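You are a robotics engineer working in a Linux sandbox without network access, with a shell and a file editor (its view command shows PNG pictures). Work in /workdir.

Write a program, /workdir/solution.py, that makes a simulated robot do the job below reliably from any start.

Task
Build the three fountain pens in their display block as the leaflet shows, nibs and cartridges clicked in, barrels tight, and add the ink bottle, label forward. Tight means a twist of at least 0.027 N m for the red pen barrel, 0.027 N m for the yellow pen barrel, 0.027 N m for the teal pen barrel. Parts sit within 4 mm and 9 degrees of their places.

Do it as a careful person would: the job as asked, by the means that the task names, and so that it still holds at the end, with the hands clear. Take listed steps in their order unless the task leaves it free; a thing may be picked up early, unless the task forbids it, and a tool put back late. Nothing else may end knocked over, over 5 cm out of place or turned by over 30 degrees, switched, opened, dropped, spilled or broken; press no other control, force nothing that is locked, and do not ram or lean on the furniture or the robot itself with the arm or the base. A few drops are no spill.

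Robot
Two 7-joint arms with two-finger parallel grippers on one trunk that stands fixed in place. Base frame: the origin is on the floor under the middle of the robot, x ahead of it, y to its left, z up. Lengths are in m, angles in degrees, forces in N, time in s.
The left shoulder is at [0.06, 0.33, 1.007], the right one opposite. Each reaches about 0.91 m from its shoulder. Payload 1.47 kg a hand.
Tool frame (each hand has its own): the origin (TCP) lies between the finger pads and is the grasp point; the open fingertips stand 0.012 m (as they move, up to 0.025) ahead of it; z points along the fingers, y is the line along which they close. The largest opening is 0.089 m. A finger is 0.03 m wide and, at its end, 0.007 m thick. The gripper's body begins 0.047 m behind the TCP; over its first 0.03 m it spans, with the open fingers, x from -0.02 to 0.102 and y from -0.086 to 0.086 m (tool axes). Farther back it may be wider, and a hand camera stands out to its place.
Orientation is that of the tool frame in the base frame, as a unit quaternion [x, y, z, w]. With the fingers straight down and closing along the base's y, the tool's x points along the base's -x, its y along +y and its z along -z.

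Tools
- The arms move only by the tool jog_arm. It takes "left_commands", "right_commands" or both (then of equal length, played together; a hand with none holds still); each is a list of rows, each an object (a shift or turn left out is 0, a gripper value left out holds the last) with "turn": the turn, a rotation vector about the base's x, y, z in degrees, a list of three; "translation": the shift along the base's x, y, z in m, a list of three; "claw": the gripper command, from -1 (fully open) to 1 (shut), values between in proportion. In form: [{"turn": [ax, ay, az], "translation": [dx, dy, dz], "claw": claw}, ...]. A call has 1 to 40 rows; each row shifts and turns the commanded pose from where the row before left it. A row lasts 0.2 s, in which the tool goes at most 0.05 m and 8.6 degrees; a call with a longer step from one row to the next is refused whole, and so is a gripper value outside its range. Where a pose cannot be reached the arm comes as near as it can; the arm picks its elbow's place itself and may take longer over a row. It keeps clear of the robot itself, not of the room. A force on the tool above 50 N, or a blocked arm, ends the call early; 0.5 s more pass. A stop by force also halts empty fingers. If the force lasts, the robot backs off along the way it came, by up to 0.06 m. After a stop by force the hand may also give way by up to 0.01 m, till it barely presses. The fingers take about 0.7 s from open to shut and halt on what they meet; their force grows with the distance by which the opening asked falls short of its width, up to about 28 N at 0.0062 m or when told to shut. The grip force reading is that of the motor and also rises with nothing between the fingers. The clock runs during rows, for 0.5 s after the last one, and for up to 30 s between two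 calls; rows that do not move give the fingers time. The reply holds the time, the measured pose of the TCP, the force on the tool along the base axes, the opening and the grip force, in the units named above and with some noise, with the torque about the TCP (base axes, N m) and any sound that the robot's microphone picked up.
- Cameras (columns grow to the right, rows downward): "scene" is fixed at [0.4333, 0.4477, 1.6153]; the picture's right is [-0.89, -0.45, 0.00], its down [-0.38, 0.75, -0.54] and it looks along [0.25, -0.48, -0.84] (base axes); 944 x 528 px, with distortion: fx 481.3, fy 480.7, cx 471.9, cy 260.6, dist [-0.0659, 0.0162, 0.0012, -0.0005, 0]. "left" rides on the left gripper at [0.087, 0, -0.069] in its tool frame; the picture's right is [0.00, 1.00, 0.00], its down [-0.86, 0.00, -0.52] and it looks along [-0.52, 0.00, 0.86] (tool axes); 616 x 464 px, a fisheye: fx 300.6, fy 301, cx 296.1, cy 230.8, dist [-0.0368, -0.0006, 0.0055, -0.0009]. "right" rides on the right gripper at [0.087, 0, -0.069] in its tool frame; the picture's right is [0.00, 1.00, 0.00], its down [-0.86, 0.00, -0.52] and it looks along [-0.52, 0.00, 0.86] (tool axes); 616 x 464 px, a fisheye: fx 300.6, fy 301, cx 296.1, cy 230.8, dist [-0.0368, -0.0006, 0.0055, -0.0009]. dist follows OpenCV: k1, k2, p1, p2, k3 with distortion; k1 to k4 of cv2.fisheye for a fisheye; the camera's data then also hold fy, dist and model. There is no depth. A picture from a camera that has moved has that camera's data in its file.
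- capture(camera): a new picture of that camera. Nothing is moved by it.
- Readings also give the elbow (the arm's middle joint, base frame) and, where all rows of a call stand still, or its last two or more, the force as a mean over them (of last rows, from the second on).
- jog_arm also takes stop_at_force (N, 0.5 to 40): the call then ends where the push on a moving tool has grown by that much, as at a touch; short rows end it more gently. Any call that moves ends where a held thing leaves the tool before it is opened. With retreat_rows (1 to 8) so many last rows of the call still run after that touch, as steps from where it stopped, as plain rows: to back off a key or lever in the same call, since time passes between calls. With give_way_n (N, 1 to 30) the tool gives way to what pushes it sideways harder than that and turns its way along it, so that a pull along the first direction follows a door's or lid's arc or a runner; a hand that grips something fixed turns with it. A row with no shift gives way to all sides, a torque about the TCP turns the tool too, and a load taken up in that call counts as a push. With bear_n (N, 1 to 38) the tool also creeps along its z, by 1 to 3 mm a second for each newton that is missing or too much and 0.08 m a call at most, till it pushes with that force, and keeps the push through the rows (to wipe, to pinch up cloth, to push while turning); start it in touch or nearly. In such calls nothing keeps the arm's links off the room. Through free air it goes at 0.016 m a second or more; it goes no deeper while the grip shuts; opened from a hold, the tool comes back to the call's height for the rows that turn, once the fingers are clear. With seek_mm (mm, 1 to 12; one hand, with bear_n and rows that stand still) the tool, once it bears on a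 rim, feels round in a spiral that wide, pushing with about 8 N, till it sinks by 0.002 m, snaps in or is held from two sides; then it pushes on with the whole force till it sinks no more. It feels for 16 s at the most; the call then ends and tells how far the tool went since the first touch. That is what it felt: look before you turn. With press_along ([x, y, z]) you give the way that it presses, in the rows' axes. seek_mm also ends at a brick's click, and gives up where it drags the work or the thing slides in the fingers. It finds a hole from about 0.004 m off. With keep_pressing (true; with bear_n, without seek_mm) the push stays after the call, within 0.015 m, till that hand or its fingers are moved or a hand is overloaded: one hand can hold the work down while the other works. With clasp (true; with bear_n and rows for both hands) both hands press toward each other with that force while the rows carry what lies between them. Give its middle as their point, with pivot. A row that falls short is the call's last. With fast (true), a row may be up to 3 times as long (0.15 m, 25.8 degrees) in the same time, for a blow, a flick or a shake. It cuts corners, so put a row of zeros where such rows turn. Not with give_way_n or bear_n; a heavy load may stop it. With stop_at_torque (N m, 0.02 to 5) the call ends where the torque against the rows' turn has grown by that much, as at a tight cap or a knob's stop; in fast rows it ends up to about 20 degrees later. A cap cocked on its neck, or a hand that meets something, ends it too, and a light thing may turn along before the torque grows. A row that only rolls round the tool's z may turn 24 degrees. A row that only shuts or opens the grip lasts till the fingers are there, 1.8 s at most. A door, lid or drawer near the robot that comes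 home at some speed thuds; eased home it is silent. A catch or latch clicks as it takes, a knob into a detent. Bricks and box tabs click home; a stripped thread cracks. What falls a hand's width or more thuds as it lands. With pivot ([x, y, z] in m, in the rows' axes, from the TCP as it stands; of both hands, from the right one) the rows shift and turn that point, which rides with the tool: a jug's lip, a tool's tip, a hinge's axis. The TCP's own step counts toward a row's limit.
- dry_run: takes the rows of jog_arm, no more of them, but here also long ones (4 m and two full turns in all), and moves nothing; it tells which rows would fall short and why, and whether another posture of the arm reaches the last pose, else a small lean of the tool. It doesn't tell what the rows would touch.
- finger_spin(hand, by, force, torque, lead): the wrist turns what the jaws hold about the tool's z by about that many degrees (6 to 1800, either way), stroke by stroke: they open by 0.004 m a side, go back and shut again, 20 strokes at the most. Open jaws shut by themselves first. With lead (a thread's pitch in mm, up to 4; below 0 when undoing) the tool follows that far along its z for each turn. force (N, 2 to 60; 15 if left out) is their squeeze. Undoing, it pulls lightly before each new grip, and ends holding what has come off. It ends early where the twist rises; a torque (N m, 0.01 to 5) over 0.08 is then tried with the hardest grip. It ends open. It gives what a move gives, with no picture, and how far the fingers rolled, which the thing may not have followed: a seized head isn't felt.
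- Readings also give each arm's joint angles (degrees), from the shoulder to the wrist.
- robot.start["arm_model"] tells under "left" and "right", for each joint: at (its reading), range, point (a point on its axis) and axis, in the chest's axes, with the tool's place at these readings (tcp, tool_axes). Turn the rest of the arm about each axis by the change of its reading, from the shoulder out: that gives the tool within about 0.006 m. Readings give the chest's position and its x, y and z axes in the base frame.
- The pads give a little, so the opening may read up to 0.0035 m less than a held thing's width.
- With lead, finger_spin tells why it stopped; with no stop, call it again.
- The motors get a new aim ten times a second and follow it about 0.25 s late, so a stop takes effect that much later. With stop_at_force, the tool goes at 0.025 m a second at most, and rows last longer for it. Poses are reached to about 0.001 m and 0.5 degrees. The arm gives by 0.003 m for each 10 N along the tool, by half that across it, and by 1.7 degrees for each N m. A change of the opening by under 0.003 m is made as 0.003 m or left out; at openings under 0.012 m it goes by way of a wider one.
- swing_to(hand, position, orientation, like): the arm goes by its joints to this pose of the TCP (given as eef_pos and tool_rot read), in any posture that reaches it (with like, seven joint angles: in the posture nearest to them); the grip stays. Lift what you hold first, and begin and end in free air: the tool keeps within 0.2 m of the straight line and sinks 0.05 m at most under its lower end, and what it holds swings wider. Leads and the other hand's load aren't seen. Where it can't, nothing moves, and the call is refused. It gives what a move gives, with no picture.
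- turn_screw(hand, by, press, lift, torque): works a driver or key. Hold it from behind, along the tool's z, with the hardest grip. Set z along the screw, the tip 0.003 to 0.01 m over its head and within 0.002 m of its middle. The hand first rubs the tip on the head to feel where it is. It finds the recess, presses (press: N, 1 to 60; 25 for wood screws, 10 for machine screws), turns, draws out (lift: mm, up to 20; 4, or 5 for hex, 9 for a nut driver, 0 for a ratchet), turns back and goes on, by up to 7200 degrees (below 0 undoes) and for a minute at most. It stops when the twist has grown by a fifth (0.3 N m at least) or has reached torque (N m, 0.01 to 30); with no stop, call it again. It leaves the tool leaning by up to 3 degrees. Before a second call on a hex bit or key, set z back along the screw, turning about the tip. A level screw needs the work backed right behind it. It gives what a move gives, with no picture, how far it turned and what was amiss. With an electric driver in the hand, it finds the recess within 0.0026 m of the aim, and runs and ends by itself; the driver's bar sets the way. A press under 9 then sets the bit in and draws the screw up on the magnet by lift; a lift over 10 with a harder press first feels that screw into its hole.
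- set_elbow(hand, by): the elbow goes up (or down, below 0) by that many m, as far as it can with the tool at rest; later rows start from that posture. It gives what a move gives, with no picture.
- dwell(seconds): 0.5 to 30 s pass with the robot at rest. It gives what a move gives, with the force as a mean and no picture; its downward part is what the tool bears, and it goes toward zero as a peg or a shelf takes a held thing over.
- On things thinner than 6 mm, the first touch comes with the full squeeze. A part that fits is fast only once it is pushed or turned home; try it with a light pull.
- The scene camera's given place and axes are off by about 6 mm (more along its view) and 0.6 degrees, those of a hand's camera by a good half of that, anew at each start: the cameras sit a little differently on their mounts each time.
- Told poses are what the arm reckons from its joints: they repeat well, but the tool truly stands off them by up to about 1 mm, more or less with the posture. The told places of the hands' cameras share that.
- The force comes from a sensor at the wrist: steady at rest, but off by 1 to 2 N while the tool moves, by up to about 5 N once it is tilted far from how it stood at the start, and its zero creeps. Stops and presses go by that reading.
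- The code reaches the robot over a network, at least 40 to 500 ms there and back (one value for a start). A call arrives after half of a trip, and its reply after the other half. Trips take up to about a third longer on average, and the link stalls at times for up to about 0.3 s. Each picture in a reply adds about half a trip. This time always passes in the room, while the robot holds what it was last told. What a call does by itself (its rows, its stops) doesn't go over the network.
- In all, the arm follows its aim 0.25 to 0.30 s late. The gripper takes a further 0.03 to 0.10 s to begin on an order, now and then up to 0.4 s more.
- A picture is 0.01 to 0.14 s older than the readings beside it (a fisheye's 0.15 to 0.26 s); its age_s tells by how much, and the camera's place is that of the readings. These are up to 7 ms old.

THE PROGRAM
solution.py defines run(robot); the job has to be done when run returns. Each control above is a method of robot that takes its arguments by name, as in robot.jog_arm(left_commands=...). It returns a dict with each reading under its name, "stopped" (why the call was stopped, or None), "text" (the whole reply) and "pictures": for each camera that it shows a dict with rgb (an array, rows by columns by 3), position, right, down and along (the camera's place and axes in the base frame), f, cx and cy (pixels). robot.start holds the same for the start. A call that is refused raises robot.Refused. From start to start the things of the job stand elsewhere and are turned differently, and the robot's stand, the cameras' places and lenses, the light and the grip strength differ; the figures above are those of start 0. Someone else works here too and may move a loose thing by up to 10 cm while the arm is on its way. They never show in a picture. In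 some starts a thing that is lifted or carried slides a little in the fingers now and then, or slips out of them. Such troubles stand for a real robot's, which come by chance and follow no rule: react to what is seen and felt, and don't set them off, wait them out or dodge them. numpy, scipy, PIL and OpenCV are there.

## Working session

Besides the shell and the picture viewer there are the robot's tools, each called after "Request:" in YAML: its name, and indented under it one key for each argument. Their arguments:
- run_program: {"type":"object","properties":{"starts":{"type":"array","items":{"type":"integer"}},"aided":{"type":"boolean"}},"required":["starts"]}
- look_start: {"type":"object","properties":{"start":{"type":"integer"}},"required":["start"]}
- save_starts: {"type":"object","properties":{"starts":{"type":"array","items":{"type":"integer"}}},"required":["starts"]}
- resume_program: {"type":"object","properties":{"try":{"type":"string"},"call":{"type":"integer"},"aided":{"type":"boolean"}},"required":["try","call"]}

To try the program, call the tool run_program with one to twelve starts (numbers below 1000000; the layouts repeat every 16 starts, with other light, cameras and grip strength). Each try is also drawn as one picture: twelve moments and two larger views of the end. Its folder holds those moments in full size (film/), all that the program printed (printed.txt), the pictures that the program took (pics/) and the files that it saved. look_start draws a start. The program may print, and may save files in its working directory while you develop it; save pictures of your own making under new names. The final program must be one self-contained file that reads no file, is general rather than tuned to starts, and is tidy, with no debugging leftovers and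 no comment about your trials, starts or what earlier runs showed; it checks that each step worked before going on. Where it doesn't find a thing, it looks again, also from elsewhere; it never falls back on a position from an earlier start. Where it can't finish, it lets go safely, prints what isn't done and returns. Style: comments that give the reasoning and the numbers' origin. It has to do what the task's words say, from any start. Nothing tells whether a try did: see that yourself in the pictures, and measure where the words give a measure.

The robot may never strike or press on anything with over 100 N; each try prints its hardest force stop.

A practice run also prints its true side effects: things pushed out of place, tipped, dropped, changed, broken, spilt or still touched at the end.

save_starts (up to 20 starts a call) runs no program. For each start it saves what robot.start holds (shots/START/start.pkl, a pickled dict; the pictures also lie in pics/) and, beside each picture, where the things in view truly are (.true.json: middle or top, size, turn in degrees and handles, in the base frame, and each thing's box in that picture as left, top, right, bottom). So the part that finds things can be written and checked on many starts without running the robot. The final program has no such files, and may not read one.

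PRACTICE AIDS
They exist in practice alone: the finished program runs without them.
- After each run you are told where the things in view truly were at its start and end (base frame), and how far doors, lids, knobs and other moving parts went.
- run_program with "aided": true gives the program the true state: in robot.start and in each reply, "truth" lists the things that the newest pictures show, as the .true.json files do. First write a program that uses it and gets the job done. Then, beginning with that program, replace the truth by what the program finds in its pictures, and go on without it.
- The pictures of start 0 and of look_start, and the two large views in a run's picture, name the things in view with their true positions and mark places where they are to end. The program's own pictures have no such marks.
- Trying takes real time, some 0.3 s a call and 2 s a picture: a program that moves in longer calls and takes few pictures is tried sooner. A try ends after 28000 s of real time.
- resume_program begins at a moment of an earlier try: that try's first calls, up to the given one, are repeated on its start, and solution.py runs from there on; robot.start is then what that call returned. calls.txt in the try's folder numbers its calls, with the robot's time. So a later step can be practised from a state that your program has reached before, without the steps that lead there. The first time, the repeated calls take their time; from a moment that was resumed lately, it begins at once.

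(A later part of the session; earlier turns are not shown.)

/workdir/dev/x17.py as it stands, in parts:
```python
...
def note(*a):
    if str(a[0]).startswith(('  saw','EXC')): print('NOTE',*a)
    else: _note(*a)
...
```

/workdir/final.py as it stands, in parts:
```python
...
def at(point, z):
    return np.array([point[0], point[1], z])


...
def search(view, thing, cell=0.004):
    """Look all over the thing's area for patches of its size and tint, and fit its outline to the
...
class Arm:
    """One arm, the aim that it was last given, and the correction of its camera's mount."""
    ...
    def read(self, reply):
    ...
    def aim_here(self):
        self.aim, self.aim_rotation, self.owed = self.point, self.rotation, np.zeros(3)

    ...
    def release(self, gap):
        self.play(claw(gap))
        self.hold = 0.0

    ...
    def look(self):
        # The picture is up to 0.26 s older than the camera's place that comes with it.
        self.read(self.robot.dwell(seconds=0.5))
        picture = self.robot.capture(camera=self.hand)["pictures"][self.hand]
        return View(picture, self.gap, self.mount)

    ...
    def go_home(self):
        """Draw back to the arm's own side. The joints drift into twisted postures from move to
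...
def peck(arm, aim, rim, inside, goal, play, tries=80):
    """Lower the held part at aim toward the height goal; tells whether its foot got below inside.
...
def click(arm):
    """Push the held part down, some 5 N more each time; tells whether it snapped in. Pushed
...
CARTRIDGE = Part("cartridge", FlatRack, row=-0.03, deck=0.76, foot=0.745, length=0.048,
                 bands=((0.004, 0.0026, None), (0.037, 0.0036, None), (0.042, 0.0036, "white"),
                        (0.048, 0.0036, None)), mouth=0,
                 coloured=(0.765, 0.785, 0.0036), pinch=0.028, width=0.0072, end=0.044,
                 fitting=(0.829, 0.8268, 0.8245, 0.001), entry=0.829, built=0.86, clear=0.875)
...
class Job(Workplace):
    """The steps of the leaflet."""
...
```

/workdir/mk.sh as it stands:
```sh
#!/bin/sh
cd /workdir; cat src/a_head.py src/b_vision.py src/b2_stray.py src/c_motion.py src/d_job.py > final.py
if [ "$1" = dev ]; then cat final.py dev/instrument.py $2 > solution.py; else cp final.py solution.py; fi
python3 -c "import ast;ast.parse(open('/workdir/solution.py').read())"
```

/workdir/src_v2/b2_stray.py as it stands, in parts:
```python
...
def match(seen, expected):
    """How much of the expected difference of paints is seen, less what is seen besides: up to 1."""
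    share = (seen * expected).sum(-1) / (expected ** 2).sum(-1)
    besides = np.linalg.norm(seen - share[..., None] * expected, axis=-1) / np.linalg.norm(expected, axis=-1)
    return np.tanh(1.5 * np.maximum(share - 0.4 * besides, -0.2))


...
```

Request:
resume_program:
  try: "062_start129"
  call: 219
  aided: true

```text
start 129: the program ran to its end; ended at 421 s after 12 calls; force stops 0; side effects: none; picture: runs/063_start129/film.png
truly, at the start (base frame, m): pen display block middle [0.791, -0.009, 0.756], turned -78.0 degrees; red pen cap middle [0.643, 0.234, 0.775], turned -103.0 degrees; yellow pen cap middle [0.63, 0.176, 0.775], turned -103.0 degrees; teal pen cap middle [0.657, 0.292, 0.775], turned -103.0 degrees; square ink bottle middle [0.607, -0.105, 0.77], turned -72.0 degrees; red nib unit middle [0.57, 0.19, 0.785], turned -103.0 degrees; red ink cartridge middle [0.671, -0.316, 0.769], turned -85.0 degrees; red pen barrel middle [0.725, -0.251, 0.785], turned -85.0 degrees; yellow nib unit middle [0.597, 0.306, 0.785], turned -103.0 degrees; yellow ink cartridge middle [0.666, -0.256, 0.769], turned -85.0 degrees; yellow pen barrel middle [0.731, -0.311, 0.785], turned -85.0 degrees; teal nib unit middle [0.583, 0.248, 0.785], turned -103.0 degrees; teal ink cartridge middle [0.661, -0.196, 0.769], turned -85.0 degrees; teal pen barrel middle [0.72, -0.191, 0.785], turned -85.0 degrees; pen parts rack middle [0.615, 0.241, 0.765], turned -103.0 degrees
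truly, at the end (base frame, m): pen display block middle [0.791, -0.009, 0.756], turned -78.0 degrees; red pen cap middle [0.771, 0.079, 0.781], turned -78.0 degrees; yellow pen cap middle [0.783, 0.02, 0.781], turned -75.0 degrees; teal pen cap middle [0.795, -0.038, 0.781], turned -76.0 degrees; square ink bottle middle [0.607, -0.105, 0.77], turned -72.0 degrees; red nib unit middle [0.772, 0.079, 0.808], turned -78.0 degrees; red ink cartridge middle [0.723, 0.036, 0.744], turned -174.0 degrees; red pen barrel middle [0.725, -0.251, 0.785], turned -85.0 degrees; yellow nib unit middle [0.784, 0.021, 0.808], turned -78.0 degrees; yellow ink cartridge middle [0.666, -0.256, 0.769], turned -85.0 degrees; yellow pen barrel middle [0.731, -0.311, 0.785], turned -85.0 degrees; teal nib unit middle [0.797, -0.038, 0.808], turned -78.0 degrees; teal ink cartridge middle [0.661, -0.196, 0.769], turned -85.0 degrees; teal pen barrel middle [0.72, -0.191, 0.785], turned -85.0 degrees; pen parts rack middle [0.615, 0.24, 0.765], turned -103.0 degrees; pen parts rack middle [0.696, -0.254, 0.75], turned -85.0 degrees
START ['clock: 403.9', 'right_eef_pos: [0.7736, 0.0795, 0.8859]', 'right_tool_rot: [0.929, 0.248, 0.266, -0.073]', 'right_contact_force: [0.0, 0.9, 1.4]', 'right_ft_torque: [-0.15, 0.02, -0.05]', 'right_finger_gap: 0.0073', 'right_grasp_force: 28.1', 'right_joint angles: [25.8, 60.5, 8.2, 51.0, -9.8
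3 [0.7739 0.0793 0.857 ] [0.2 1.4 5.4] 0.0073 27.8 [] 
3 [0.7741 0.0793 0.8569] [ 0.6  1.6 10. ] 0.0073 27.7 [] 
3 [0.774  0.0796 0.8568] [ 1.   1.4 14.3] 0.0073 28.1 [] 
3 [0.7745 0.0802 0.8565] [ 1.1  1.5 18.6] 0.0073 27.8 [] 
4 [0.7734 0.0787 0.8571] [0.3 1.3 2.5] 0.0073 28.2 [] 
2 [0.7729 0.0795 0.8563] [ 0.1  1.3 -0.3] 0.0 22.0 ['heard: thud'] 
3 [0.7722 0.0787 0.8499] [ 0.6  1.4 -0.5] 0.0 21.8 [] 
3 [0.7721 0.0787 0.8439] [ 0.2  1.4 -0.1] 0.0 22.5 [] 
UNFINISHED  there is nothing under it
1 [0.7721 0.0787 0.8439] [-0.1  1.   0.1] 0.03 0.0 [] 
16 [ 0.5541 -0.3003  0.995 ] [-0.3  0.9 -0.2] 0.03 0.0 []  NOTE 16 [ 0.5541 -0.3003  0.995 ] [-0.3  0.9 -0.2] 0.03 0.0 []
```

View /workdir/runs/062_start124/film.png

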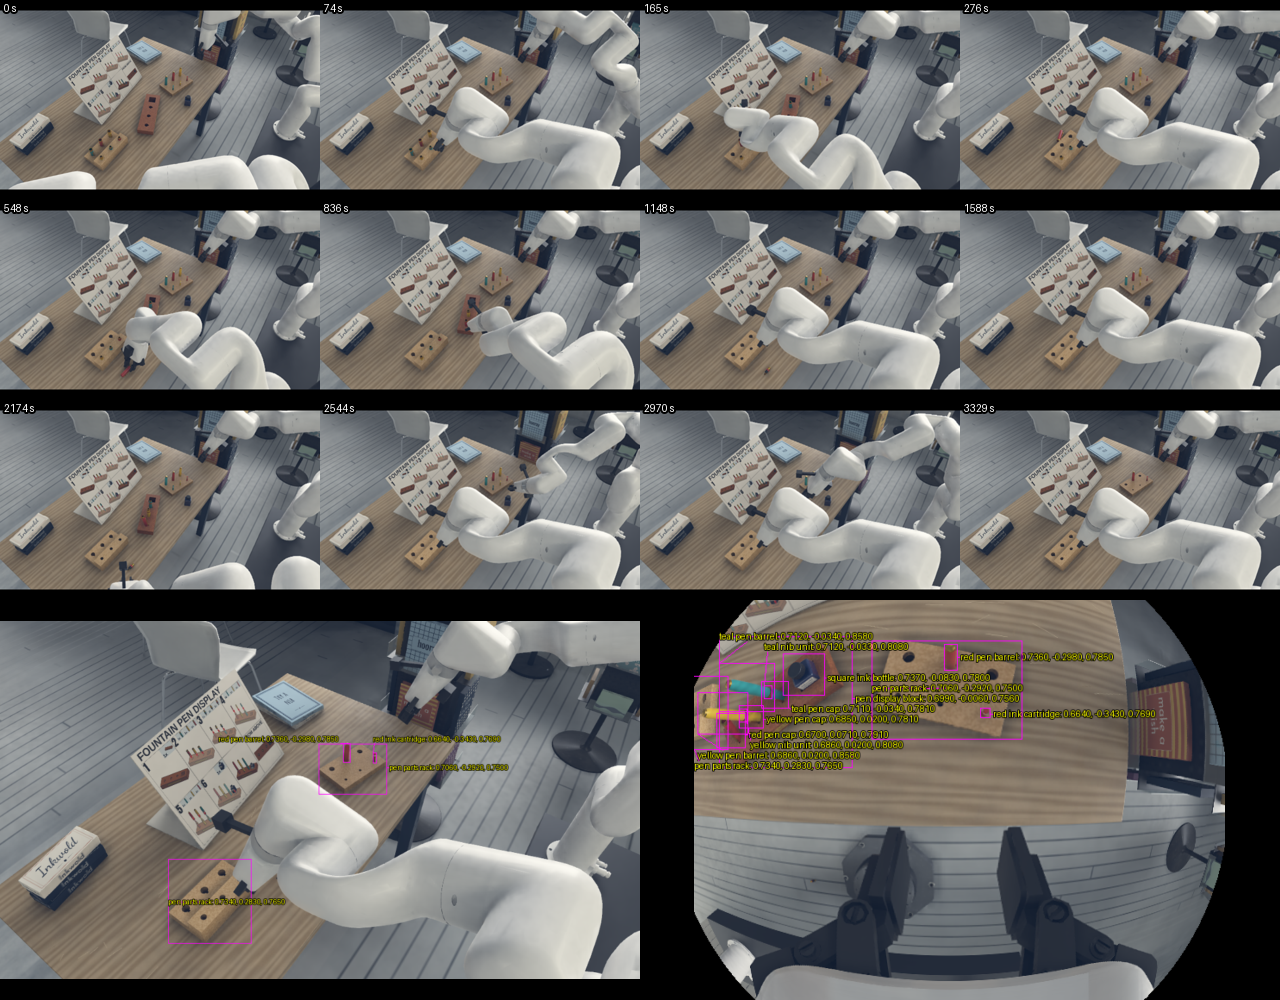

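```bash
cd /workdir && cat > dev/x18.py <<'EOF'

# ---- resume just after a cartridge's first touch: go on with logging
def _run(robot):
    job=Job(robot);arm=job.arm=job.right;arm.hold=0.028
    _pl=Arm.play
    def pl(s,rows,**k):
        r=_pl(s,rows,**k)
        note('F' if k else 'm',s.point.round(4),round(s.hold,4),s.force,s.gap,[l[:60] for l in r['text'].split('\n') if l.startswith('heard')] or '')
        return r
    Arm.play=pl
    _f=Arm.feel;first=[1]
    def fe(s,*a,**k):
        if first: first.pop();s.aim=at(s.aim,s.point[2]-0.0005);return True
        return _f(s,*a,**k)
    Arm.feel=fe
    try: note(peck(arm,arm.point,*CARTRIDGE.fitting));note(click(arm))
    except Unfinished: pass
    arm.aim_here();arm.release(0.03);arm.go_home()
SHOW=70
EOF
./mk.sh dev dev/x18.py; python3 - <<'EOF'
from PIL import Image,ImageDraw
ns=['373_left','414_left','458_left','462_left','467_left','471_left','476_left','482_left','517_left','522_left','542_left','596_left']
W=Image.new('RGB',(460*4,330*3))
for i,n in enumerate(ns):
    m=Image.open(f'runs/062_start124/pics/{n}.png').convert('RGB').crop((70,0,530,330));ImageDraw.Draw(m).text((5,5),n,fill='yellow');W.paste(m,(460*(i%4),330*(i//4)))
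W.save('/tmp/a.png')
EOF
sed -n 326,494p runs/062_start124/calls.txt | awk '{printf "%s:%.1f%s ", $1,$2-p,($4=="jog_arm"?"":substr($4,1,3)); p=$2}'
```

```text
326:667.7cap 327:9.0 328:1.0dry 329:1.0 330:5.1 331:3.2 332:1.0 333:1.2 334:1.5 335:4.8 336:0.3dry 337:0.4dry 338:0.3dry 339:0.3dry 340:0.3dry 341:0.3dry 342:0.3dry 343:0.3dry 344:0.3dry 345:0.3dry 346:0.3dry 347:0.3dry 348:0.3dry 349:0.3dry 350:0.3dry 351:0.3dry 352:0.3dry 353:0.3dry 354:0.3dry 355:0.3dry 356:0.4dry 357:0.3dry 358:0.3dry 359:0.3dry 360:0.3dry 361:0.2dry 362:0.3dry 363:3.8 364:2.1 365:1.3dwe 366:0.3cap 367:2.5 368:1.7 369:1.4 370:1.8 371:1.4 372:1.8 373:1.5 374:1.9 375:1.4 376:1.6 377:1.5 378:1.7 379:1.5 380:1.5 381:1.5 382:1.4 383:1.4 384:1.4 385:1.5 386:1.5 387:1.4 388:1.4 389:1.5 390:1.4 391:1.4 392:1.6 393:1.4 394:1.5 395:1.5 396:1.3 397:1.5 398:1.4 399:1.6 400:1.5 401:1.4 402:1.4 403:1.3 404:4.3 405:5.2swi 406:4.0 407:1.3dwe 408:0.3cap 409:3.7 410:3.3 411:1.3dwe 412:0.4cap 413:3.6 414:4.5 415:1.3dwe 416:0.3cap 417:3.2 418:3.4 419:1.3dwe 420:0.3cap 421:8.4 422:3.6 423:4.5 424:1.3dwe 425:0.3cap 426:4.1 427:1.3 428:3.3 429:1.3dwe 430:0.3cap 431:3.0 432:1.9 433:1.2 434:1.5 435:2.2 436:1.3 437:1.5 438:1.4 439:1.5 440:1.4 441:1.4 442:1.5 443:1.4 444:1.4 445:2.0 446:1.5 447:1.4 448:1.4 449:1.5 450:1.2 451:1.5 452:1.4 453:1.5 454:1.5 455:1.3 456:1.4 457:1.5 458:1.4 459:1.7 460:4.0 461:4.9swi 462:3.7 463:1.3dwe 464:0.2cap 465:4.2 466:1.2 467:3.2 468:1.3dwe 469:0.4cap 470:3.1 471:1.8 472:1.4 473:1.5 474:2.4 475:1.6 476:1.4 477:1.5 478:1.6 479:1.4 480:1.4 481:1.2 482:1.3 483:3.3 484:1.2 485:4.3swi 486:3.6 487:1.4dwe 488:0.3cap 489:3.8 490:1.2 491:3.6 492:1.3dwe 493:0.3cap 494:2.2 
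```

Request:
resume_program:
  try: "062_start129"
  call: 219
  aided: true

```text
start 129: the program ran to its end; ended at 419 s after 10 calls; force stops 0; side effects: none; picture: runs/064_start129/film.png
truly, at the start (base frame, m): pen display block middle [0.791, -0.009, 0.756], turned -78.0 degrees; red pen cap middle [0.643, 0.234, 0.775], turned -103.0 degrees; yellow pen cap middle [0.63, 0.176, 0.775], turned -103.0 degrees; teal pen cap middle [0.657, 0.292, 0.775], turned -103.0 degrees; square ink bottle middle [0.607, -0.105, 0.77], turned -72.0 degrees; red nib unit middle [0.57, 0.19, 0.785], turned -103.0 degrees; red ink cartridge middle [0.671, -0.316, 0.769], turned -85.0 degrees; red pen barrel middle [0.725, -0.251, 0.785], turned -85.0 degrees; yellow nib unit middle [0.597, 0.306, 0.785], turned -103.0 degrees; yellow ink cartridge middle [0.666, -0.256, 0.769], turned -85.0 degrees; yellow pen barrel middle [0.731, -0.311, 0.785], turned -85.0 degrees; teal nib unit middle [0.583, 0.248, 0.785], turned -103.0 degrees; teal ink cartridge middle [0.661, -0.196, 0.769], turned -85.0 degrees; teal pen barrel middle [0.72, -0.191, 0.785], turned -85.0 degrees; pen parts rack middle [0.615, 0.241, 0.765], turned -103.0 degrees
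truly, at the end (base frame, m): pen display block middle [0.791, -0.009, 0.756], turned -78.0 degrees; red pen cap middle [0.771, 0.079, 0.781], turned -79.0 degrees; yellow pen cap middle [0.783, 0.02, 0.781], turned -75.0 degrees; teal pen cap middle [0.795, -0.038, 0.781], turned -76.0 degrees; square ink bottle middle [0.607, -0.105, 0.77], turned -72.0 degrees; red nib unit middle [0.772, 0.08, 0.808], turned -78.0 degrees; red ink cartridge middle [0.772, 0.08, 0.836], turned -56.0 degrees; red pen barrel middle [0.725, -0.251, 0.785], turned -85.0 degrees; yellow nib unit middle [0.784, 0.021, 0.808], turned -78.0 degrees; yellow ink cartridge middle [0.666, -0.256, 0.769], turned -85.0 degrees; yellow pen barrel middle [0.731, -0.311, 0.785], turned -85.0 degrees; teal nib unit middle [0.797, -0.038, 0.808], turned -78.0 degrees; teal ink cartridge middle [0.661, -0.196, 0.769], turned -85.0 degrees; teal pen barrel middle [0.72, -0.191, 0.785], turned -85.0 degrees; pen parts rack middle [0.615, 0.24, 0.765], turned -103.0 degrees; pen parts rack middle [0.696, -0.254, 0.75], turned -85.0 degrees
m [0.7725 0.0796 0.8624] 0.028 [ 0.   1.3 -0.1] 0.0073 
F [0.7726 0.0794 0.8534] 0.028 [-0.1  1.5  0.5] 0.0073 
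True
m [0.7726 0.0791 0.8509] 0.028 [0.  1.  4.3] 0.0073 
m [0.7714 0.0792 0.8458] 0.028 [0.2 0.9 4.4] 0.0073 
m [0.7725 0.0793 0.8448] 0.028 [0.2 0.9 8.1] 0.0073 
m [0.7728 0.0797 0.8436] 0.028 [ 0.4  0.7 13. ] 0.0073 
m [0.7717 0.0787 0.839 ] 0.028 [ 0.   1.1 12.9] 0.0073 ['heard: snap']
m [0.772  0.0787 0.8395] 0.028 [0.  1.2 1.5] 0.0073 
True
m [0.772  0.0787 0.8395] 0.028 [-0.3  1.  -0.1] 0.03 
m [ 0.5544 -0.2995  0.9948] 0.0 [-0.1  1.1 -0.3] 0.03  NOTE m [ 0.5544 -0.2995  0.9948] 0.0 [-0.1  1.1 -0.3] 0.03
```

View /tmp/a.png

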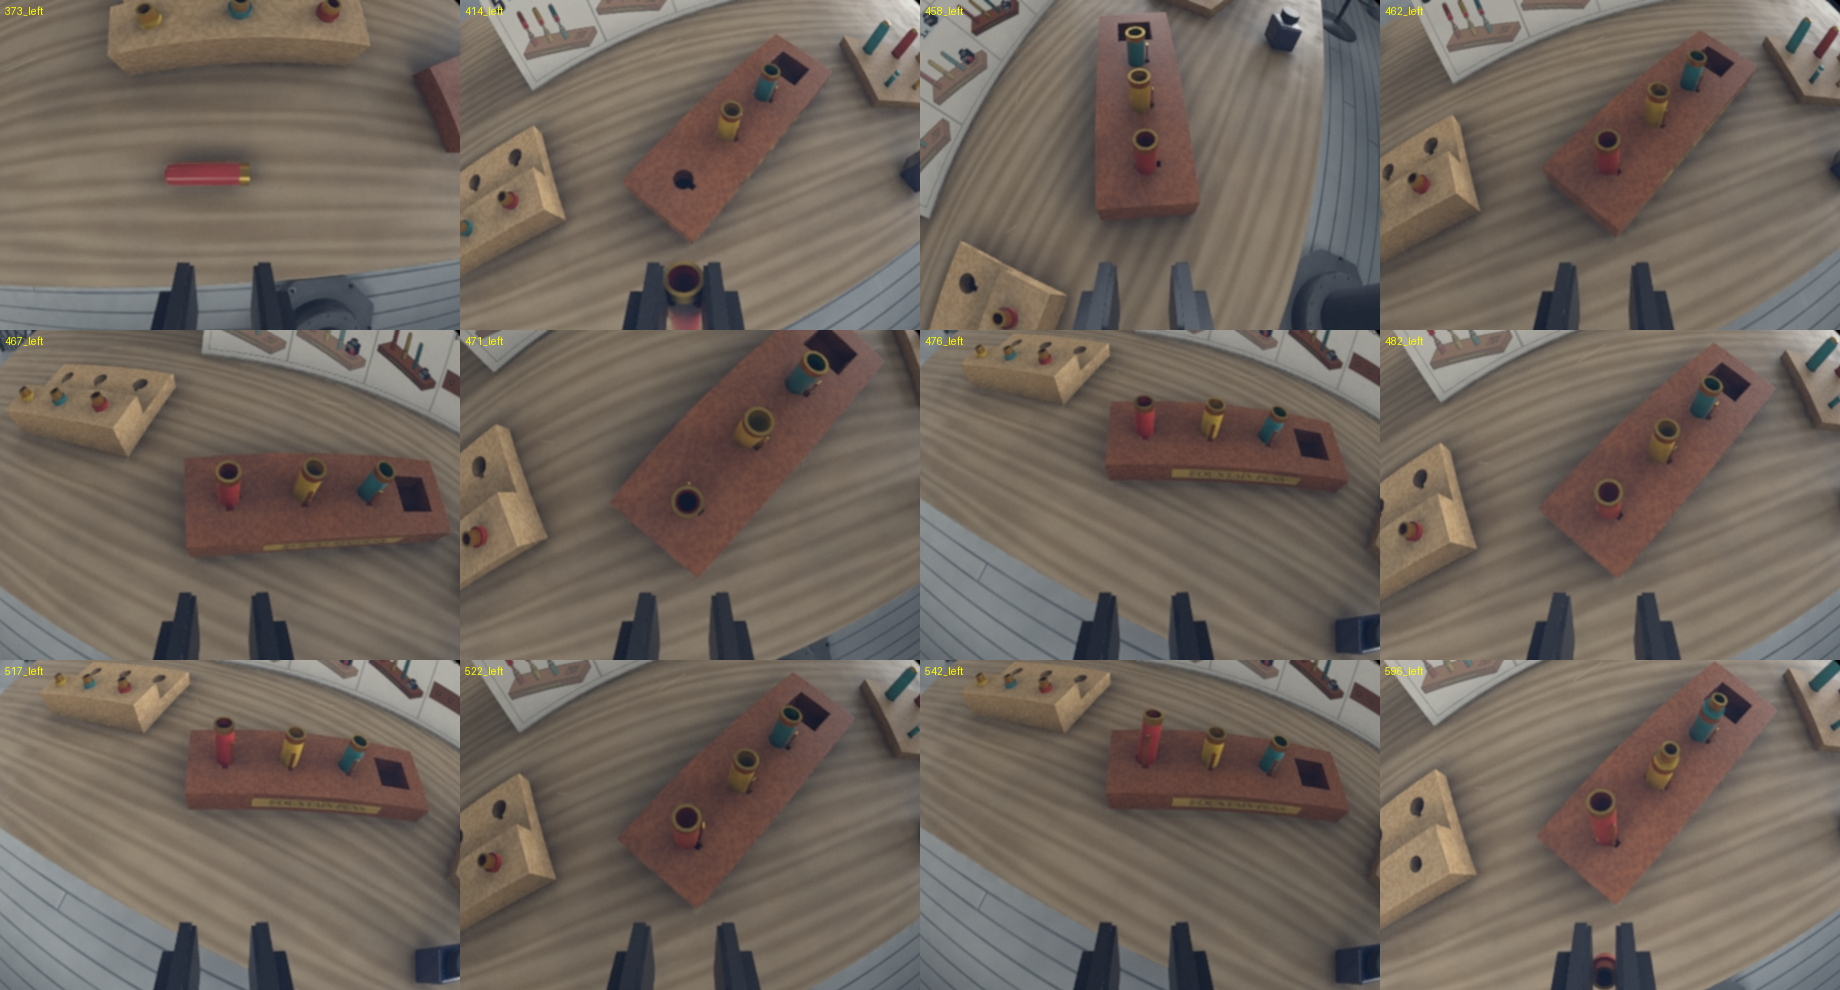

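```bash
cd /workdir && cat > dev/x19.py <<'EOF'

# ---- resume: tell the state and stop
def _run(robot):
    a=Arm(robot,'right');note(a.point,a.force,a.gap,[l[:100] for l in robot.start['text'].split('\n') if not l.startswith(('left_','right_','chest','left j','right j'))])
    a.look();robot.capture(camera='scene');robot.capture(camera='left')
    note([(n,TR[n]['centre'],TR[n].get('tilt')) for n in TR if n.startswith('red')])
EOF
./mk.sh dev dev/x19.py; python3 - <<'EOF'
import glob,re,numpy as np,collections
rows=[];P=collections.Counter();shown=0
for f in sorted(glob.glob('runs/0[345]*/log.txt')):
    t=open(f).read()
    for blk in t.split('=====')[1:]:
        if 'cartridge add_part' not in blk.split('\n')[0]: continue
        L=blk.split('\n');pk=[l for l in L if 'insert/peck/feel' in l];ck=[l for l in L if re.match(r'\S*/click r',l)]
        if not pk or not ck: continue
        ft=lambda l:float(re.search(r'foot (\S+)',l).group(1));fz=lambda l:float(re.search(r'F \[[^,]+, [^,]+, ([^\]]+)\]',l).group(1))
        P[len(pk)]+=1
        k=next((i for i,l in enumerate(ck) if 'snap' in l),None)
        rows.append((ft(pk[-1]),ft(ck[k-1]) if k else np.nan,ft(ck[k]) if k is not None else np.nan,fz(pk[-1])))
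        if any('snap' in l for l in pk): print('snap in peck',f)
        if len(pk)>5 and shown<6: shown+=1;print(f[5:18],[(ft(l),fz(l)) for l in pk],[(ft(l),fz(l)) for l in ck])
R=np.array(rows);print(len(R),sorted(P.items()));print(np.nanpercentile(R,[0,5,25,50,75,95,100],axis=0).round(4));print(np.nanpercentile(R[:,0]-R[:,1],[50,75,90,95,99,100]).round(4))
EOF
```

```text
037_start49/l [(0.829, 0.6), (0.8292, 1.0), (0.8291, 0.6), (0.8291, 1.0), (0.8293, 0.6), (0.8293, 0.5), (0.829, 0.8), (0.829, 0.9), (0.8292, 1.0), (0.8291, 0.8), (0.829, 1.1), (0.829, 0.4), (0.8251, 0.4)] [(0.823, 4.3), (0.8177, 5.2), (0.8164, 8.6), (0.8155, 12.7), (0.8111, 14.2), (0.8115, 1.1)]
037_start64/l [(0.8287, -0.5), (0.8288, -0.8), (0.8289, -0.5), (0.8289, -0.1), (0.8289, -0.3), (0.8289, -0.1), (0.8289, 0.0), (0.8291, -0.5), (0.8255, -0.7)] [(0.8226, 2.5), (0.8179, 3.3), (0.8167, 6.8), (0.8157, 10.3), (0.8111, 11.6), (0.8115, -1.3)]
037_start65/l [(0.8288, 0.8), (0.8289, 0.5), (0.8291, 0.7), (0.8291, 0.8), (0.829, 1.0), (0.829, 0.8), (0.8291, 0.8), (0.8292, 0.6), (0.8291, 0.4), (0.829, 0.5), (0.8291, 0.9), (0.829, 0.8), (0.8289, 0.9), (0.8288, 0.8), (0.8289, 0.7), (0.8291, 0.5), (0.829, 0.6), (0.8252, 0.6)] [(0.8229, 4.1), (0.8177, 4.8), (0.8167, 8.2), (0.8155, 12.3), (0.8111, 13.6), (0.8114, 1.4)]
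037_start70/l [(0.8292, 2.0), (0.8295, 2.1), (0.8292, 1.8), (0.8293, 1.6), (0.8292, 2.0), (0.8253, 1.9)] [(0.8235, 5.1), (0.8181, 5.7), (0.8168, 9.6), (0.816, 13.0), (0.811, 13.9), (0.8114, 1.9)]
045_start78/l [(0.8288, 1.0), (0.8288, 0.7), (0.8288, 0.3), (0.829, 0.9), (0.829, 0.4), (0.8288, 0.7), (0.8252, 0.2)] [(0.8232, 4.3), (0.8177, 4.5), (0.8166, 8.4), (0.8158, 12.5), (0.8108, 13.2), (0.8113, 1.0)]
045_start80/l [(0.8289, -0.4), (0.8288, -0.2), (0.8289, -0.4), (0.8289, -0.5), (0.8288, -0.4), (0.8252, -0.6)] [(0.8229, 2.9), (0.8176, 3.5), (0.8165, 7.2), (0.8108, 10.9), (0.8114, 0.0)]
93 [(1, 40), (2, 25), (3, 10), (4, 5), (5, 4), (6, 2), (7, 3), (9, 2), (13, 1), (18, 1)]
[[ 0.8246  0.8143  0.8096 -0.9   ]
 [ 0.8248  0.8152  0.8106 -0.5   ]
 [ 0.825   0.8155  0.8108  0.5   ]
 [ 0.8252  0.816   0.811   0.9   ]
 [ 0.8253  0.8164  0.8111  1.3   ]
 [ 0.8254  0.8167  0.8113  2.24  ]
 [ 0.8257  0.8169  0.812   4.1   ]]
[0.009  0.0096 0.0099 0.01   0.0101 0.0104]
```

Request:
resume_program:
  try: "062_start129"
  call: 241
  aided: true

```text
start 129: the program ran to its end; ended at 435 s after 4 calls; force stops 0; side effects: wj pen red ink is still touched; picture: runs/065_start129/film.png
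truly, at the start (base frame, m): pen display block middle [0.791, -0.009, 0.756], turned -78.0 degrees; red pen cap middle [0.643, 0.234, 0.775], turned -103.0 degrees; yellow pen cap middle [0.63, 0.176, 0.775], turned -103.0 degrees; teal pen cap middle [0.657, 0.292, 0.775], turned -103.0 degrees; square ink bottle middle [0.607, -0.105, 0.77], turned -72.0 degrees; red nib unit middle [0.57, 0.19, 0.785], turned -103.0 degrees; red ink cartridge middle [0.671, -0.316, 0.769], turned -85.0 degrees; red pen barrel middle [0.725, -0.251, 0.785], turned -85.0 degrees; yellow nib unit middle [0.597, 0.306, 0.785], turned -103.0 degrees; yellow ink cartridge middle [0.666, -0.256, 0.769], turned -85.0 degrees; yellow pen barrel middle [0.731, -0.311, 0.785], turned -85.0 degrees; teal nib unit middle [0.583, 0.248, 0.785], turned -103.0 degrees; teal ink cartridge middle [0.661, -0.196, 0.769], turned -85.0 degrees; teal pen barrel middle [0.72, -0.191, 0.785], turned -85.0 degrees; pen parts rack middle [0.615, 0.241, 0.765], turned -103.0 degrees
truly, at the end (base frame, m): pen display block middle [0.791, -0.009, 0.756], turned -78.0 degrees; red pen cap middle [0.772, 0.079, 0.781], turned -74.0 degrees; yellow pen cap middle [0.783, 0.02, 0.781], turned -75.0 degrees; teal pen cap middle [0.795, -0.038, 0.781], turned -76.0 degrees; square ink bottle middle [0.607, -0.105, 0.77], turned -72.0 degrees; red nib unit middle [0.774, 0.08, 0.807], turned -74.0 degrees; red ink cartridge middle [0.773, 0.079, 0.835], turned -50.0 degrees; red pen barrel middle [0.725, -0.251, 0.785], turned -85.0 degrees; yellow nib unit middle [0.784, 0.021, 0.808], turned -78.0 degrees; yellow ink cartridge middle [0.666, -0.256, 0.769], turned -85.0 degrees; yellow pen barrel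 middle [0.731, -0.311, 0.785], turned -85.0 degrees; teal nib unit middle [0.797, -0.038, 0.808], turned -78.0 degrees; teal ink cartridge middle [0.661, -0.196, 0.769], turned -85.0 degrees; teal pen barrel middle [0.72, -0.191, 0.785], turned -85.0 degrees; leaflet middle [0.997, 0.103, 0.873], turned -84.0 degrees; pen parts rack middle [0.615, 0.24, 0.765], turned -103.0 degrees
[0.7739 0.0788 0.8422] [-0.3  0.9  1.9] 0.0073 ['clock: 433.1', 'stops so far: 1', 'stopped in row 3 (right hand): the arm was blocked; the commanded pose is now the measured one']
[('red pen cap', [0.772, 0.079, 0.781], 1), ('red nib unit', [0.774, 0.08, 0.807], 1), ('red ink cartridge', [0.773, 0.079, 0.835], 2), ('red pen barrel', [0.725, -0.251, 0.785], 0)] NOTE [('red pen cap', [0.772, 0.079, 0.781], 1), ('red nib unit', [0.774, 0.08, 0.807], 1), ('red in
```

```bash
cd /workdir && cat > dev/x19.py <<'EOF'

# ---- resume: tell the state and stop
def _run(robot):
    a=Arm(robot,'right');note(a.point,a.force,a.gap,[l[:100] for l in robot.start['text'].split('\n') if not l.startswith(('left_','right_','chest','left j','right j'))])
    a.look()
    note([(n,TR[n]['centre'],TR[n].get('tilt')) for n in TR if n.startswith('red')])
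EOF
./mk.sh dev dev/x19.py; grep -h -o "heard: [a-z ,]*" runs/0[2345]*/log.txt | sort | uniq -c; grep -h snap runs/0[2345]*/log.txt | awk '{print $1}' | sed 's/.*\/\([a-z_]*\/[a-z_]*\)$/\1/' | sort | uniq -c
```

```text
    354 heard: snap
    110 heard: thud
      5 heard: thud, thud
    104 add_part/click_in/click/_play2
      2 click
     79 click_in/click
     21 click_in/click/_play2
    148 insert/click
```

Request:
resume_program:
  try: "062_start129"
  call: 233
  aided: true

```text
start 129: the program ran to its end; ended at 423 s after 2 calls; force stops 0; side effects: wj pen red ink is still touched; picture: runs/066_start129/film.png
truly, at the start (base frame, m): pen display block middle [0.791, -0.009, 0.756], turned -78.0 degrees; red pen cap middle [0.643, 0.234, 0.775], turned -103.0 degrees; yellow pen cap middle [0.63, 0.176, 0.775], turned -103.0 degrees; teal pen cap middle [0.657, 0.292, 0.775], turned -103.0 degrees; square ink bottle middle [0.607, -0.105, 0.77], turned -72.0 degrees; red nib unit middle [0.57, 0.19, 0.785], turned -103.0 degrees; red ink cartridge middle [0.671, -0.316, 0.769], turned -85.0 degrees; red pen barrel middle [0.725, -0.251, 0.785], turned -85.0 degrees; yellow nib unit middle [0.597, 0.306, 0.785], turned -103.0 degrees; yellow ink cartridge middle [0.666, -0.256, 0.769], turned -85.0 degrees; yellow pen barrel middle [0.731, -0.311, 0.785], turned -85.0 degrees; teal nib unit middle [0.583, 0.248, 0.785], turned -103.0 degrees; teal ink cartridge middle [0.661, -0.196, 0.769], turned -85.0 degrees; teal pen barrel middle [0.72, -0.191, 0.785], turned -85.0 degrees; pen parts rack middle [0.615, 0.241, 0.765], turned -103.0 degrees
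truly, at the end (base frame, m): pen display block middle [0.791, -0.009, 0.756], turned -78.0 degrees; red pen cap middle [0.772, 0.08, 0.781], turned -74.0 degrees; yellow pen cap middle [0.783, 0.02, 0.781], turned -75.0 degrees; teal pen cap middle [0.795, -0.038, 0.781], turned -76.0 degrees; square ink bottle middle [0.607, -0.105, 0.77], turned -72.0 degrees; red nib unit middle [0.774, 0.08, 0.807], turned -74.0 degrees; red ink cartridge middle [0.774, 0.08, 0.835], turned -50.0 degrees; red pen barrel middle [0.725, -0.251, 0.785], turned -85.0 degrees; yellow nib unit middle [0.784, 0.021, 0.808], turned -78.0 degrees; yellow ink cartridge middle [0.666, -0.256, 0.769], turned -85.0 degrees; yellow pen barrel middle [0.731, -0.311, 0.785], turned -85.0 degrees; teal nib unit middle [0.797, -0.038, 0.808], turned -78.0 degrees; teal ink cartridge middle [0.661, -0.196, 0.769], turned -85.0 degrees; teal pen barrel middle [0.72, -0.191, 0.785], turned -85.0 degrees; leaflet middle [0.997, 0.103, 0.873], turned -84.0 degrees; pen parts rack middle [0.615, 0.24, 0.765], turned -103.0 degrees
[0.7734 0.0789 0.8419] [ 0.5  0.5 22. ] 0.0073 ['clock: 421.9']
[('red pen cap', [0.772, 0.08, 0.781], 1), ('red nib unit', [0.774, 0.08, 0.807], 1), ('red ink cartridge', [0.774, 0.08, 0.835], 0), ('red pen barrel', [0.725, -0.251, 0.785], 0)] NOTE [('red pen cap', [0.772, 0.08, 0.781], 1), ('red nib unit', [0.774, 0.08, 0.807], 1), ('red ink
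```

Request:
resume_program:
  try: "062_start129"
  call: 234
  aided: true

```text
start 129: the program ran to its end; ended at 425 s after 2 calls; force stops 0; side effects: wj pen red ink is still touched; picture: runs/067_start129/film.png
truly, at the start (base frame, m): pen display block middle [0.791, -0.009, 0.756], turned -78.0 degrees; red pen cap middle [0.643, 0.234, 0.775], turned -103.0 degrees; yellow pen cap middle [0.63, 0.176, 0.775], turned -103.0 degrees; teal pen cap middle [0.657, 0.292, 0.775], turned -103.0 degrees; square ink bottle middle [0.607, -0.105, 0.77], turned -72.0 degrees; red nib unit middle [0.57, 0.19, 0.785], turned -103.0 degrees; red ink cartridge middle [0.671, -0.316, 0.769], turned -85.0 degrees; red pen barrel middle [0.725, -0.251, 0.785], turned -85.0 degrees; yellow nib unit middle [0.597, 0.306, 0.785], turned -103.0 degrees; yellow ink cartridge middle [0.666, -0.256, 0.769], turned -85.0 degrees; yellow pen barrel middle [0.731, -0.311, 0.785], turned -85.0 degrees; teal nib unit middle [0.583, 0.248, 0.785], turned -103.0 degrees; teal ink cartridge middle [0.661, -0.196, 0.769], turned -85.0 degrees; teal pen barrel middle [0.72, -0.191, 0.785], turned -85.0 degrees; pen parts rack middle [0.615, 0.241, 0.765], turned -103.0 degrees
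truly, at the end (base frame, m): pen display block middle [0.791, -0.009, 0.756], turned -78.0 degrees; red pen cap middle [0.771, 0.079, 0.781], turned -74.0 degrees; yellow pen cap middle [0.783, 0.02, 0.781], turned -75.0 degrees; teal pen cap middle [0.795, -0.038, 0.781], turned -76.0 degrees; square ink bottle middle [0.607, -0.105, 0.77], turned -72.0 degrees; red nib unit middle [0.773, 0.079, 0.808], turned -74.0 degrees; red ink cartridge middle [0.773, 0.079, 0.836], turned -50.0 degrees; red pen barrel middle [0.725, -0.251, 0.785], turned -85.0 degrees; yellow nib unit middle [0.784, 0.021, 0.808], turned -78.0 degrees; yellow ink cartridge middle [0.666, -0.256, 0.769], turned -85.0 degrees; yellow pen barrel middle [0.731, -0.311, 0.785], turned -85.0 degrees; teal nib unit middle [0.797, -0.038, 0.808], turned -78.0 degrees; teal ink cartridge middle [0.661, -0.196, 0.769], turned -85.0 degrees; teal pen barrel middle [0.72, -0.191, 0.785], turned -85.0 degrees; leaflet middle [0.997, 0.103, 0.873], turned -84.0 degrees; pen parts rack middle [0.615, 0.24, 0.765], turned -103.0 degrees
[0.7733 0.0785 0.8425] [0.2 0.9 0.7] 0.0073 ['clock: 423.6']
[('red pen cap', [0.771, 0.079, 0.781], 1), ('red nib unit', [0.773, 0.079, 0.808], 1), ('red ink cartridge', [0.773, 0.079, 0.836], 2), ('red pen barrel', [0.725, -0.251, 0.785], 0)] NOTE [('red pen cap', [0.771, 0.079, 0.781], 1), ('red nib unit', [0.773, 0.079, 0.808], 1), ('red i
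```

Request:
resume_program:
  try: "062_start129"
  call: 227
  aided: true

```text
start 129: the program ran to its end; ended at 416 s after 2 calls; force stops 0; side effects: wj pen red ink is still touched; picture: runs/068_start129/film.png
truly, at the start (base frame, m): pen display block middle [0.791, -0.009, 0.756], turned -78.0 degrees; red pen cap middle [0.643, 0.234, 0.775], turned -103.0 degrees; yellow pen cap middle [0.63, 0.176, 0.775], turned -103.0 degrees; teal pen cap middle [0.657, 0.292, 0.775], turned -103.0 degrees; square ink bottle middle [0.607, -0.105, 0.77], turned -72.0 degrees; red nib unit middle [0.57, 0.19, 0.785], turned -103.0 degrees; red ink cartridge middle [0.671, -0.316, 0.769], turned -85.0 degrees; red pen barrel middle [0.725, -0.251, 0.785], turned -85.0 degrees; yellow nib unit middle [0.597, 0.306, 0.785], turned -103.0 degrees; yellow ink cartridge middle [0.666, -0.256, 0.769], turned -85.0 degrees; yellow pen barrel middle [0.731, -0.311, 0.785], turned -85.0 degrees; teal nib unit middle [0.583, 0.248, 0.785], turned -103.0 degrees; teal ink cartridge middle [0.661, -0.196, 0.769], turned -85.0 degrees; teal pen barrel middle [0.72, -0.191, 0.785], turned -85.0 degrees; pen parts rack middle [0.615, 0.241, 0.765], turned -103.0 degrees
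truly, at the end (base frame, m): pen display block middle [0.791, -0.009, 0.756], turned -78.0 degrees; red pen cap middle [0.772, 0.079, 0.785], turned -78.0 degrees; yellow pen cap middle [0.783, 0.02, 0.781], turned -75.0 degrees; teal pen cap middle [0.795, -0.038, 0.781], turned -76.0 degrees; square ink bottle middle [0.607, -0.105, 0.77], turned -72.0 degrees; red nib unit middle [0.773, 0.08, 0.812], turned -78.0 degrees; red ink cartridge middle [0.773, 0.08, 0.84], turned -56.0 degrees; red pen barrel middle [0.725, -0.251, 0.785], turned -85.0 degrees; yellow nib unit middle [0.784, 0.021, 0.808], turned -78.0 degrees; yellow ink cartridge middle [0.666, -0.256, 0.769], turned -85.0 degrees; yellow pen barrel middle [0.731, -0.311, 0.785], turned -85.0 degrees; teal nib unit middle [0.797, -0.038, 0.808], turned -78.0 degrees; teal ink cartridge middle [0.661, -0.196, 0.769], turned -85.0 degrees; teal pen barrel middle [0.72, -0.191, 0.785], turned -85.0 degrees; leaflet middle [0.997, 0.103, 0.873], turned -84.0 degrees; pen parts rack middle [0.615, 0.24, 0.765], turned -103.0 degrees
[0.7731 0.079  0.8429] [ 0.3  1.1 -0.4] 0.0073 ['clock: 414.2', 'heard: snap']
[('red pen cap', [0.772, 0.079, 0.785], 0), ('red nib unit', [0.773, 0.08, 0.812], 0), ('red ink cartridge', [0.773, 0.08, 0.84], 0), ('red pen barrel', [0.725, -0.251, 0.785], 0)] NOTE [('red pen cap', [0.772, 0.079, 0.785], 0), ('red nib unit', [0.773, 0.08, 0.812], 0), ('red in
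```

Request:
resume_program:
  try: "062_start129"
  call: 231
  aided: true

```text
start 129: the program ran to its end; ended at 421 s after 2 calls; force stops 0; side effects: wj pen red ink is still touched; picture: runs/069_start129/film.png
truly, at the start (base frame, m): pen display block middle [0.791, -0.009, 0.756], turned -78.0 degrees; red pen cap middle [0.643, 0.234, 0.775], turned -103.0 degrees; yellow pen cap middle [0.63, 0.176, 0.775], turned -103.0 degrees; teal pen cap middle [0.657, 0.292, 0.775], turned -103.0 degrees; square ink bottle middle [0.607, -0.105, 0.77], turned -72.0 degrees; red nib unit middle [0.57, 0.19, 0.785], turned -103.0 degrees; red ink cartridge middle [0.671, -0.316, 0.769], turned -85.0 degrees; red pen barrel middle [0.725, -0.251, 0.785], turned -85.0 degrees; yellow nib unit middle [0.597, 0.306, 0.785], turned -103.0 degrees; yellow ink cartridge middle [0.666, -0.256, 0.769], turned -85.0 degrees; yellow pen barrel middle [0.731, -0.311, 0.785], turned -85.0 degrees; teal nib unit middle [0.583, 0.248, 0.785], turned -103.0 degrees; teal ink cartridge middle [0.661, -0.196, 0.769], turned -85.0 degrees; teal pen barrel middle [0.72, -0.191, 0.785], turned -85.0 degrees; pen parts rack middle [0.615, 0.241, 0.765], turned -103.0 degrees
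truly, at the end (base frame, m): pen display block middle [0.791, -0.009, 0.756], turned -78.0 degrees; red pen cap middle [0.772, 0.08, 0.781], turned -75.0 degrees; yellow pen cap middle [0.783, 0.02, 0.781], turned -75.0 degrees; teal pen cap middle [0.795, -0.038, 0.781], turned -76.0 degrees; square ink bottle middle [0.607, -0.105, 0.77], turned -72.0 degrees; red nib unit middle [0.774, 0.08, 0.807], turned -75.0 degrees; red ink cartridge middle [0.774, 0.08, 0.835], turned -53.0 degrees; red pen barrel middle [0.725, -0.251, 0.785], turned -85.0 degrees; yellow nib unit middle [0.784, 0.021, 0.808], turned -78.0 degrees; yellow ink cartridge middle [0.666, -0.256, 0.769], turned -85.0 degrees; yellow pen barrel middle [0.731, -0.311, 0.785], turned -85.0 degrees; teal nib unit middle [0.797, -0.038, 0.808], turned -78.0 degrees; teal ink cartridge middle [0.661, -0.196, 0.769], turned -85.0 degrees; teal pen barrel middle [0.72, -0.191, 0.785], turned -85.0 degrees; leaflet middle [0.997, 0.103, 0.873], turned -84.0 degrees; pen parts rack middle [0.615, 0.24, 0.765], turned -103.0 degrees
[0.7735 0.0791 0.8442] [-0.6  0.8 14.3] 0.0073 ['clock: 419.4']
[('red pen cap', [0.772, 0.08, 0.781], 1), ('red nib unit', [0.774, 0.08, 0.807], 1), ('red ink cartridge', [0.774, 0.08, 0.835], 1), ('red pen barrel', [0.725, -0.251, 0.785], 0)] NOTE [('red pen cap', [0.772, 0.08, 0.781], 1), ('red nib unit', [0.774, 0.08, 0.807], 1), ('red ink
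```

Request:
resume_program:
  try: "062_start129"
  call: 232
  aided: true

```text
start 129: the program ran to its end; ended at 422 s after 2 calls; force stops 0; side effects: wj pen red ink is still touched; picture: runs/070_start129/film.png
truly, at the start (base frame, m): pen display block middle [0.791, -0.009, 0.756], turned -78.0 degrees; red pen cap middle [0.643, 0.234, 0.775], turned -103.0 degrees; yellow pen cap middle [0.63, 0.176, 0.775], turned -103.0 degrees; teal pen cap middle [0.657, 0.292, 0.775], turned -103.0 degrees; square ink bottle middle [0.607, -0.105, 0.77], turned -72.0 degrees; red nib unit middle [0.57, 0.19, 0.785], turned -103.0 degrees; red ink cartridge middle [0.671, -0.316, 0.769], turned -85.0 degrees; red pen barrel middle [0.725, -0.251, 0.785], turned -85.0 degrees; yellow nib unit middle [0.597, 0.306, 0.785], turned -103.0 degrees; yellow ink cartridge middle [0.666, -0.256, 0.769], turned -85.0 degrees; yellow pen barrel middle [0.731, -0.311, 0.785], turned -85.0 degrees; teal nib unit middle [0.583, 0.248, 0.785], turned -103.0 degrees; teal ink cartridge middle [0.661, -0.196, 0.769], turned -85.0 degrees; teal pen barrel middle [0.72, -0.191, 0.785], turned -85.0 degrees; pen parts rack middle [0.615, 0.241, 0.765], turned -103.0 degrees
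truly, at the end (base frame, m): pen display block middle [0.791, -0.009, 0.756], turned -78.0 degrees; red pen cap middle [0.772, 0.08, 0.781], turned -75.0 degrees; yellow pen cap middle [0.783, 0.02, 0.781], turned -75.0 degrees; teal pen cap middle [0.795, -0.038, 0.781], turned -76.0 degrees; square ink bottle middle [0.607, -0.105, 0.77], turned -72.0 degrees; red nib unit middle [0.774, 0.08, 0.807], turned -75.0 degrees; red ink cartridge middle [0.774, 0.08, 0.835], turned -52.0 degrees; red pen barrel middle [0.725, -0.251, 0.785], turned -85.0 degrees; yellow nib unit middle [0.784, 0.021, 0.808], turned -78.0 degrees; yellow ink cartridge middle [0.666, -0.256, 0.769], turned -85.0 degrees; yellow pen barrel middle [0.731, -0.311, 0.785], turned -85.0 degrees; teal nib unit middle [0.797, -0.038, 0.808], turned -78.0 degrees; teal ink cartridge middle [0.661, -0.196, 0.769], turned -85.0 degrees; teal pen barrel middle [0.72, -0.191, 0.785], turned -85.0 degrees; leaflet middle [0.997, 0.103, 0.873], turned -84.0 degrees; pen parts rack middle [0.615, 0.24, 0.765], turned -103.0 degrees
[0.7742 0.0794 0.8439] [-0.3  0.7 19. ] 0.0073 ['clock: 420.6']
[('red pen cap', [0.772, 0.08, 0.781], 1), ('red nib unit', [0.774, 0.08, 0.807], 1), ('red ink cartridge', [0.774, 0.08, 0.835], 0), ('red pen barrel', [0.725, -0.251, 0.785], 0)] NOTE [('red pen cap', [0.772, 0.08, 0.781], 1), ('red nib unit', [0.774, 0.08, 0.807], 1), ('red ink
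```

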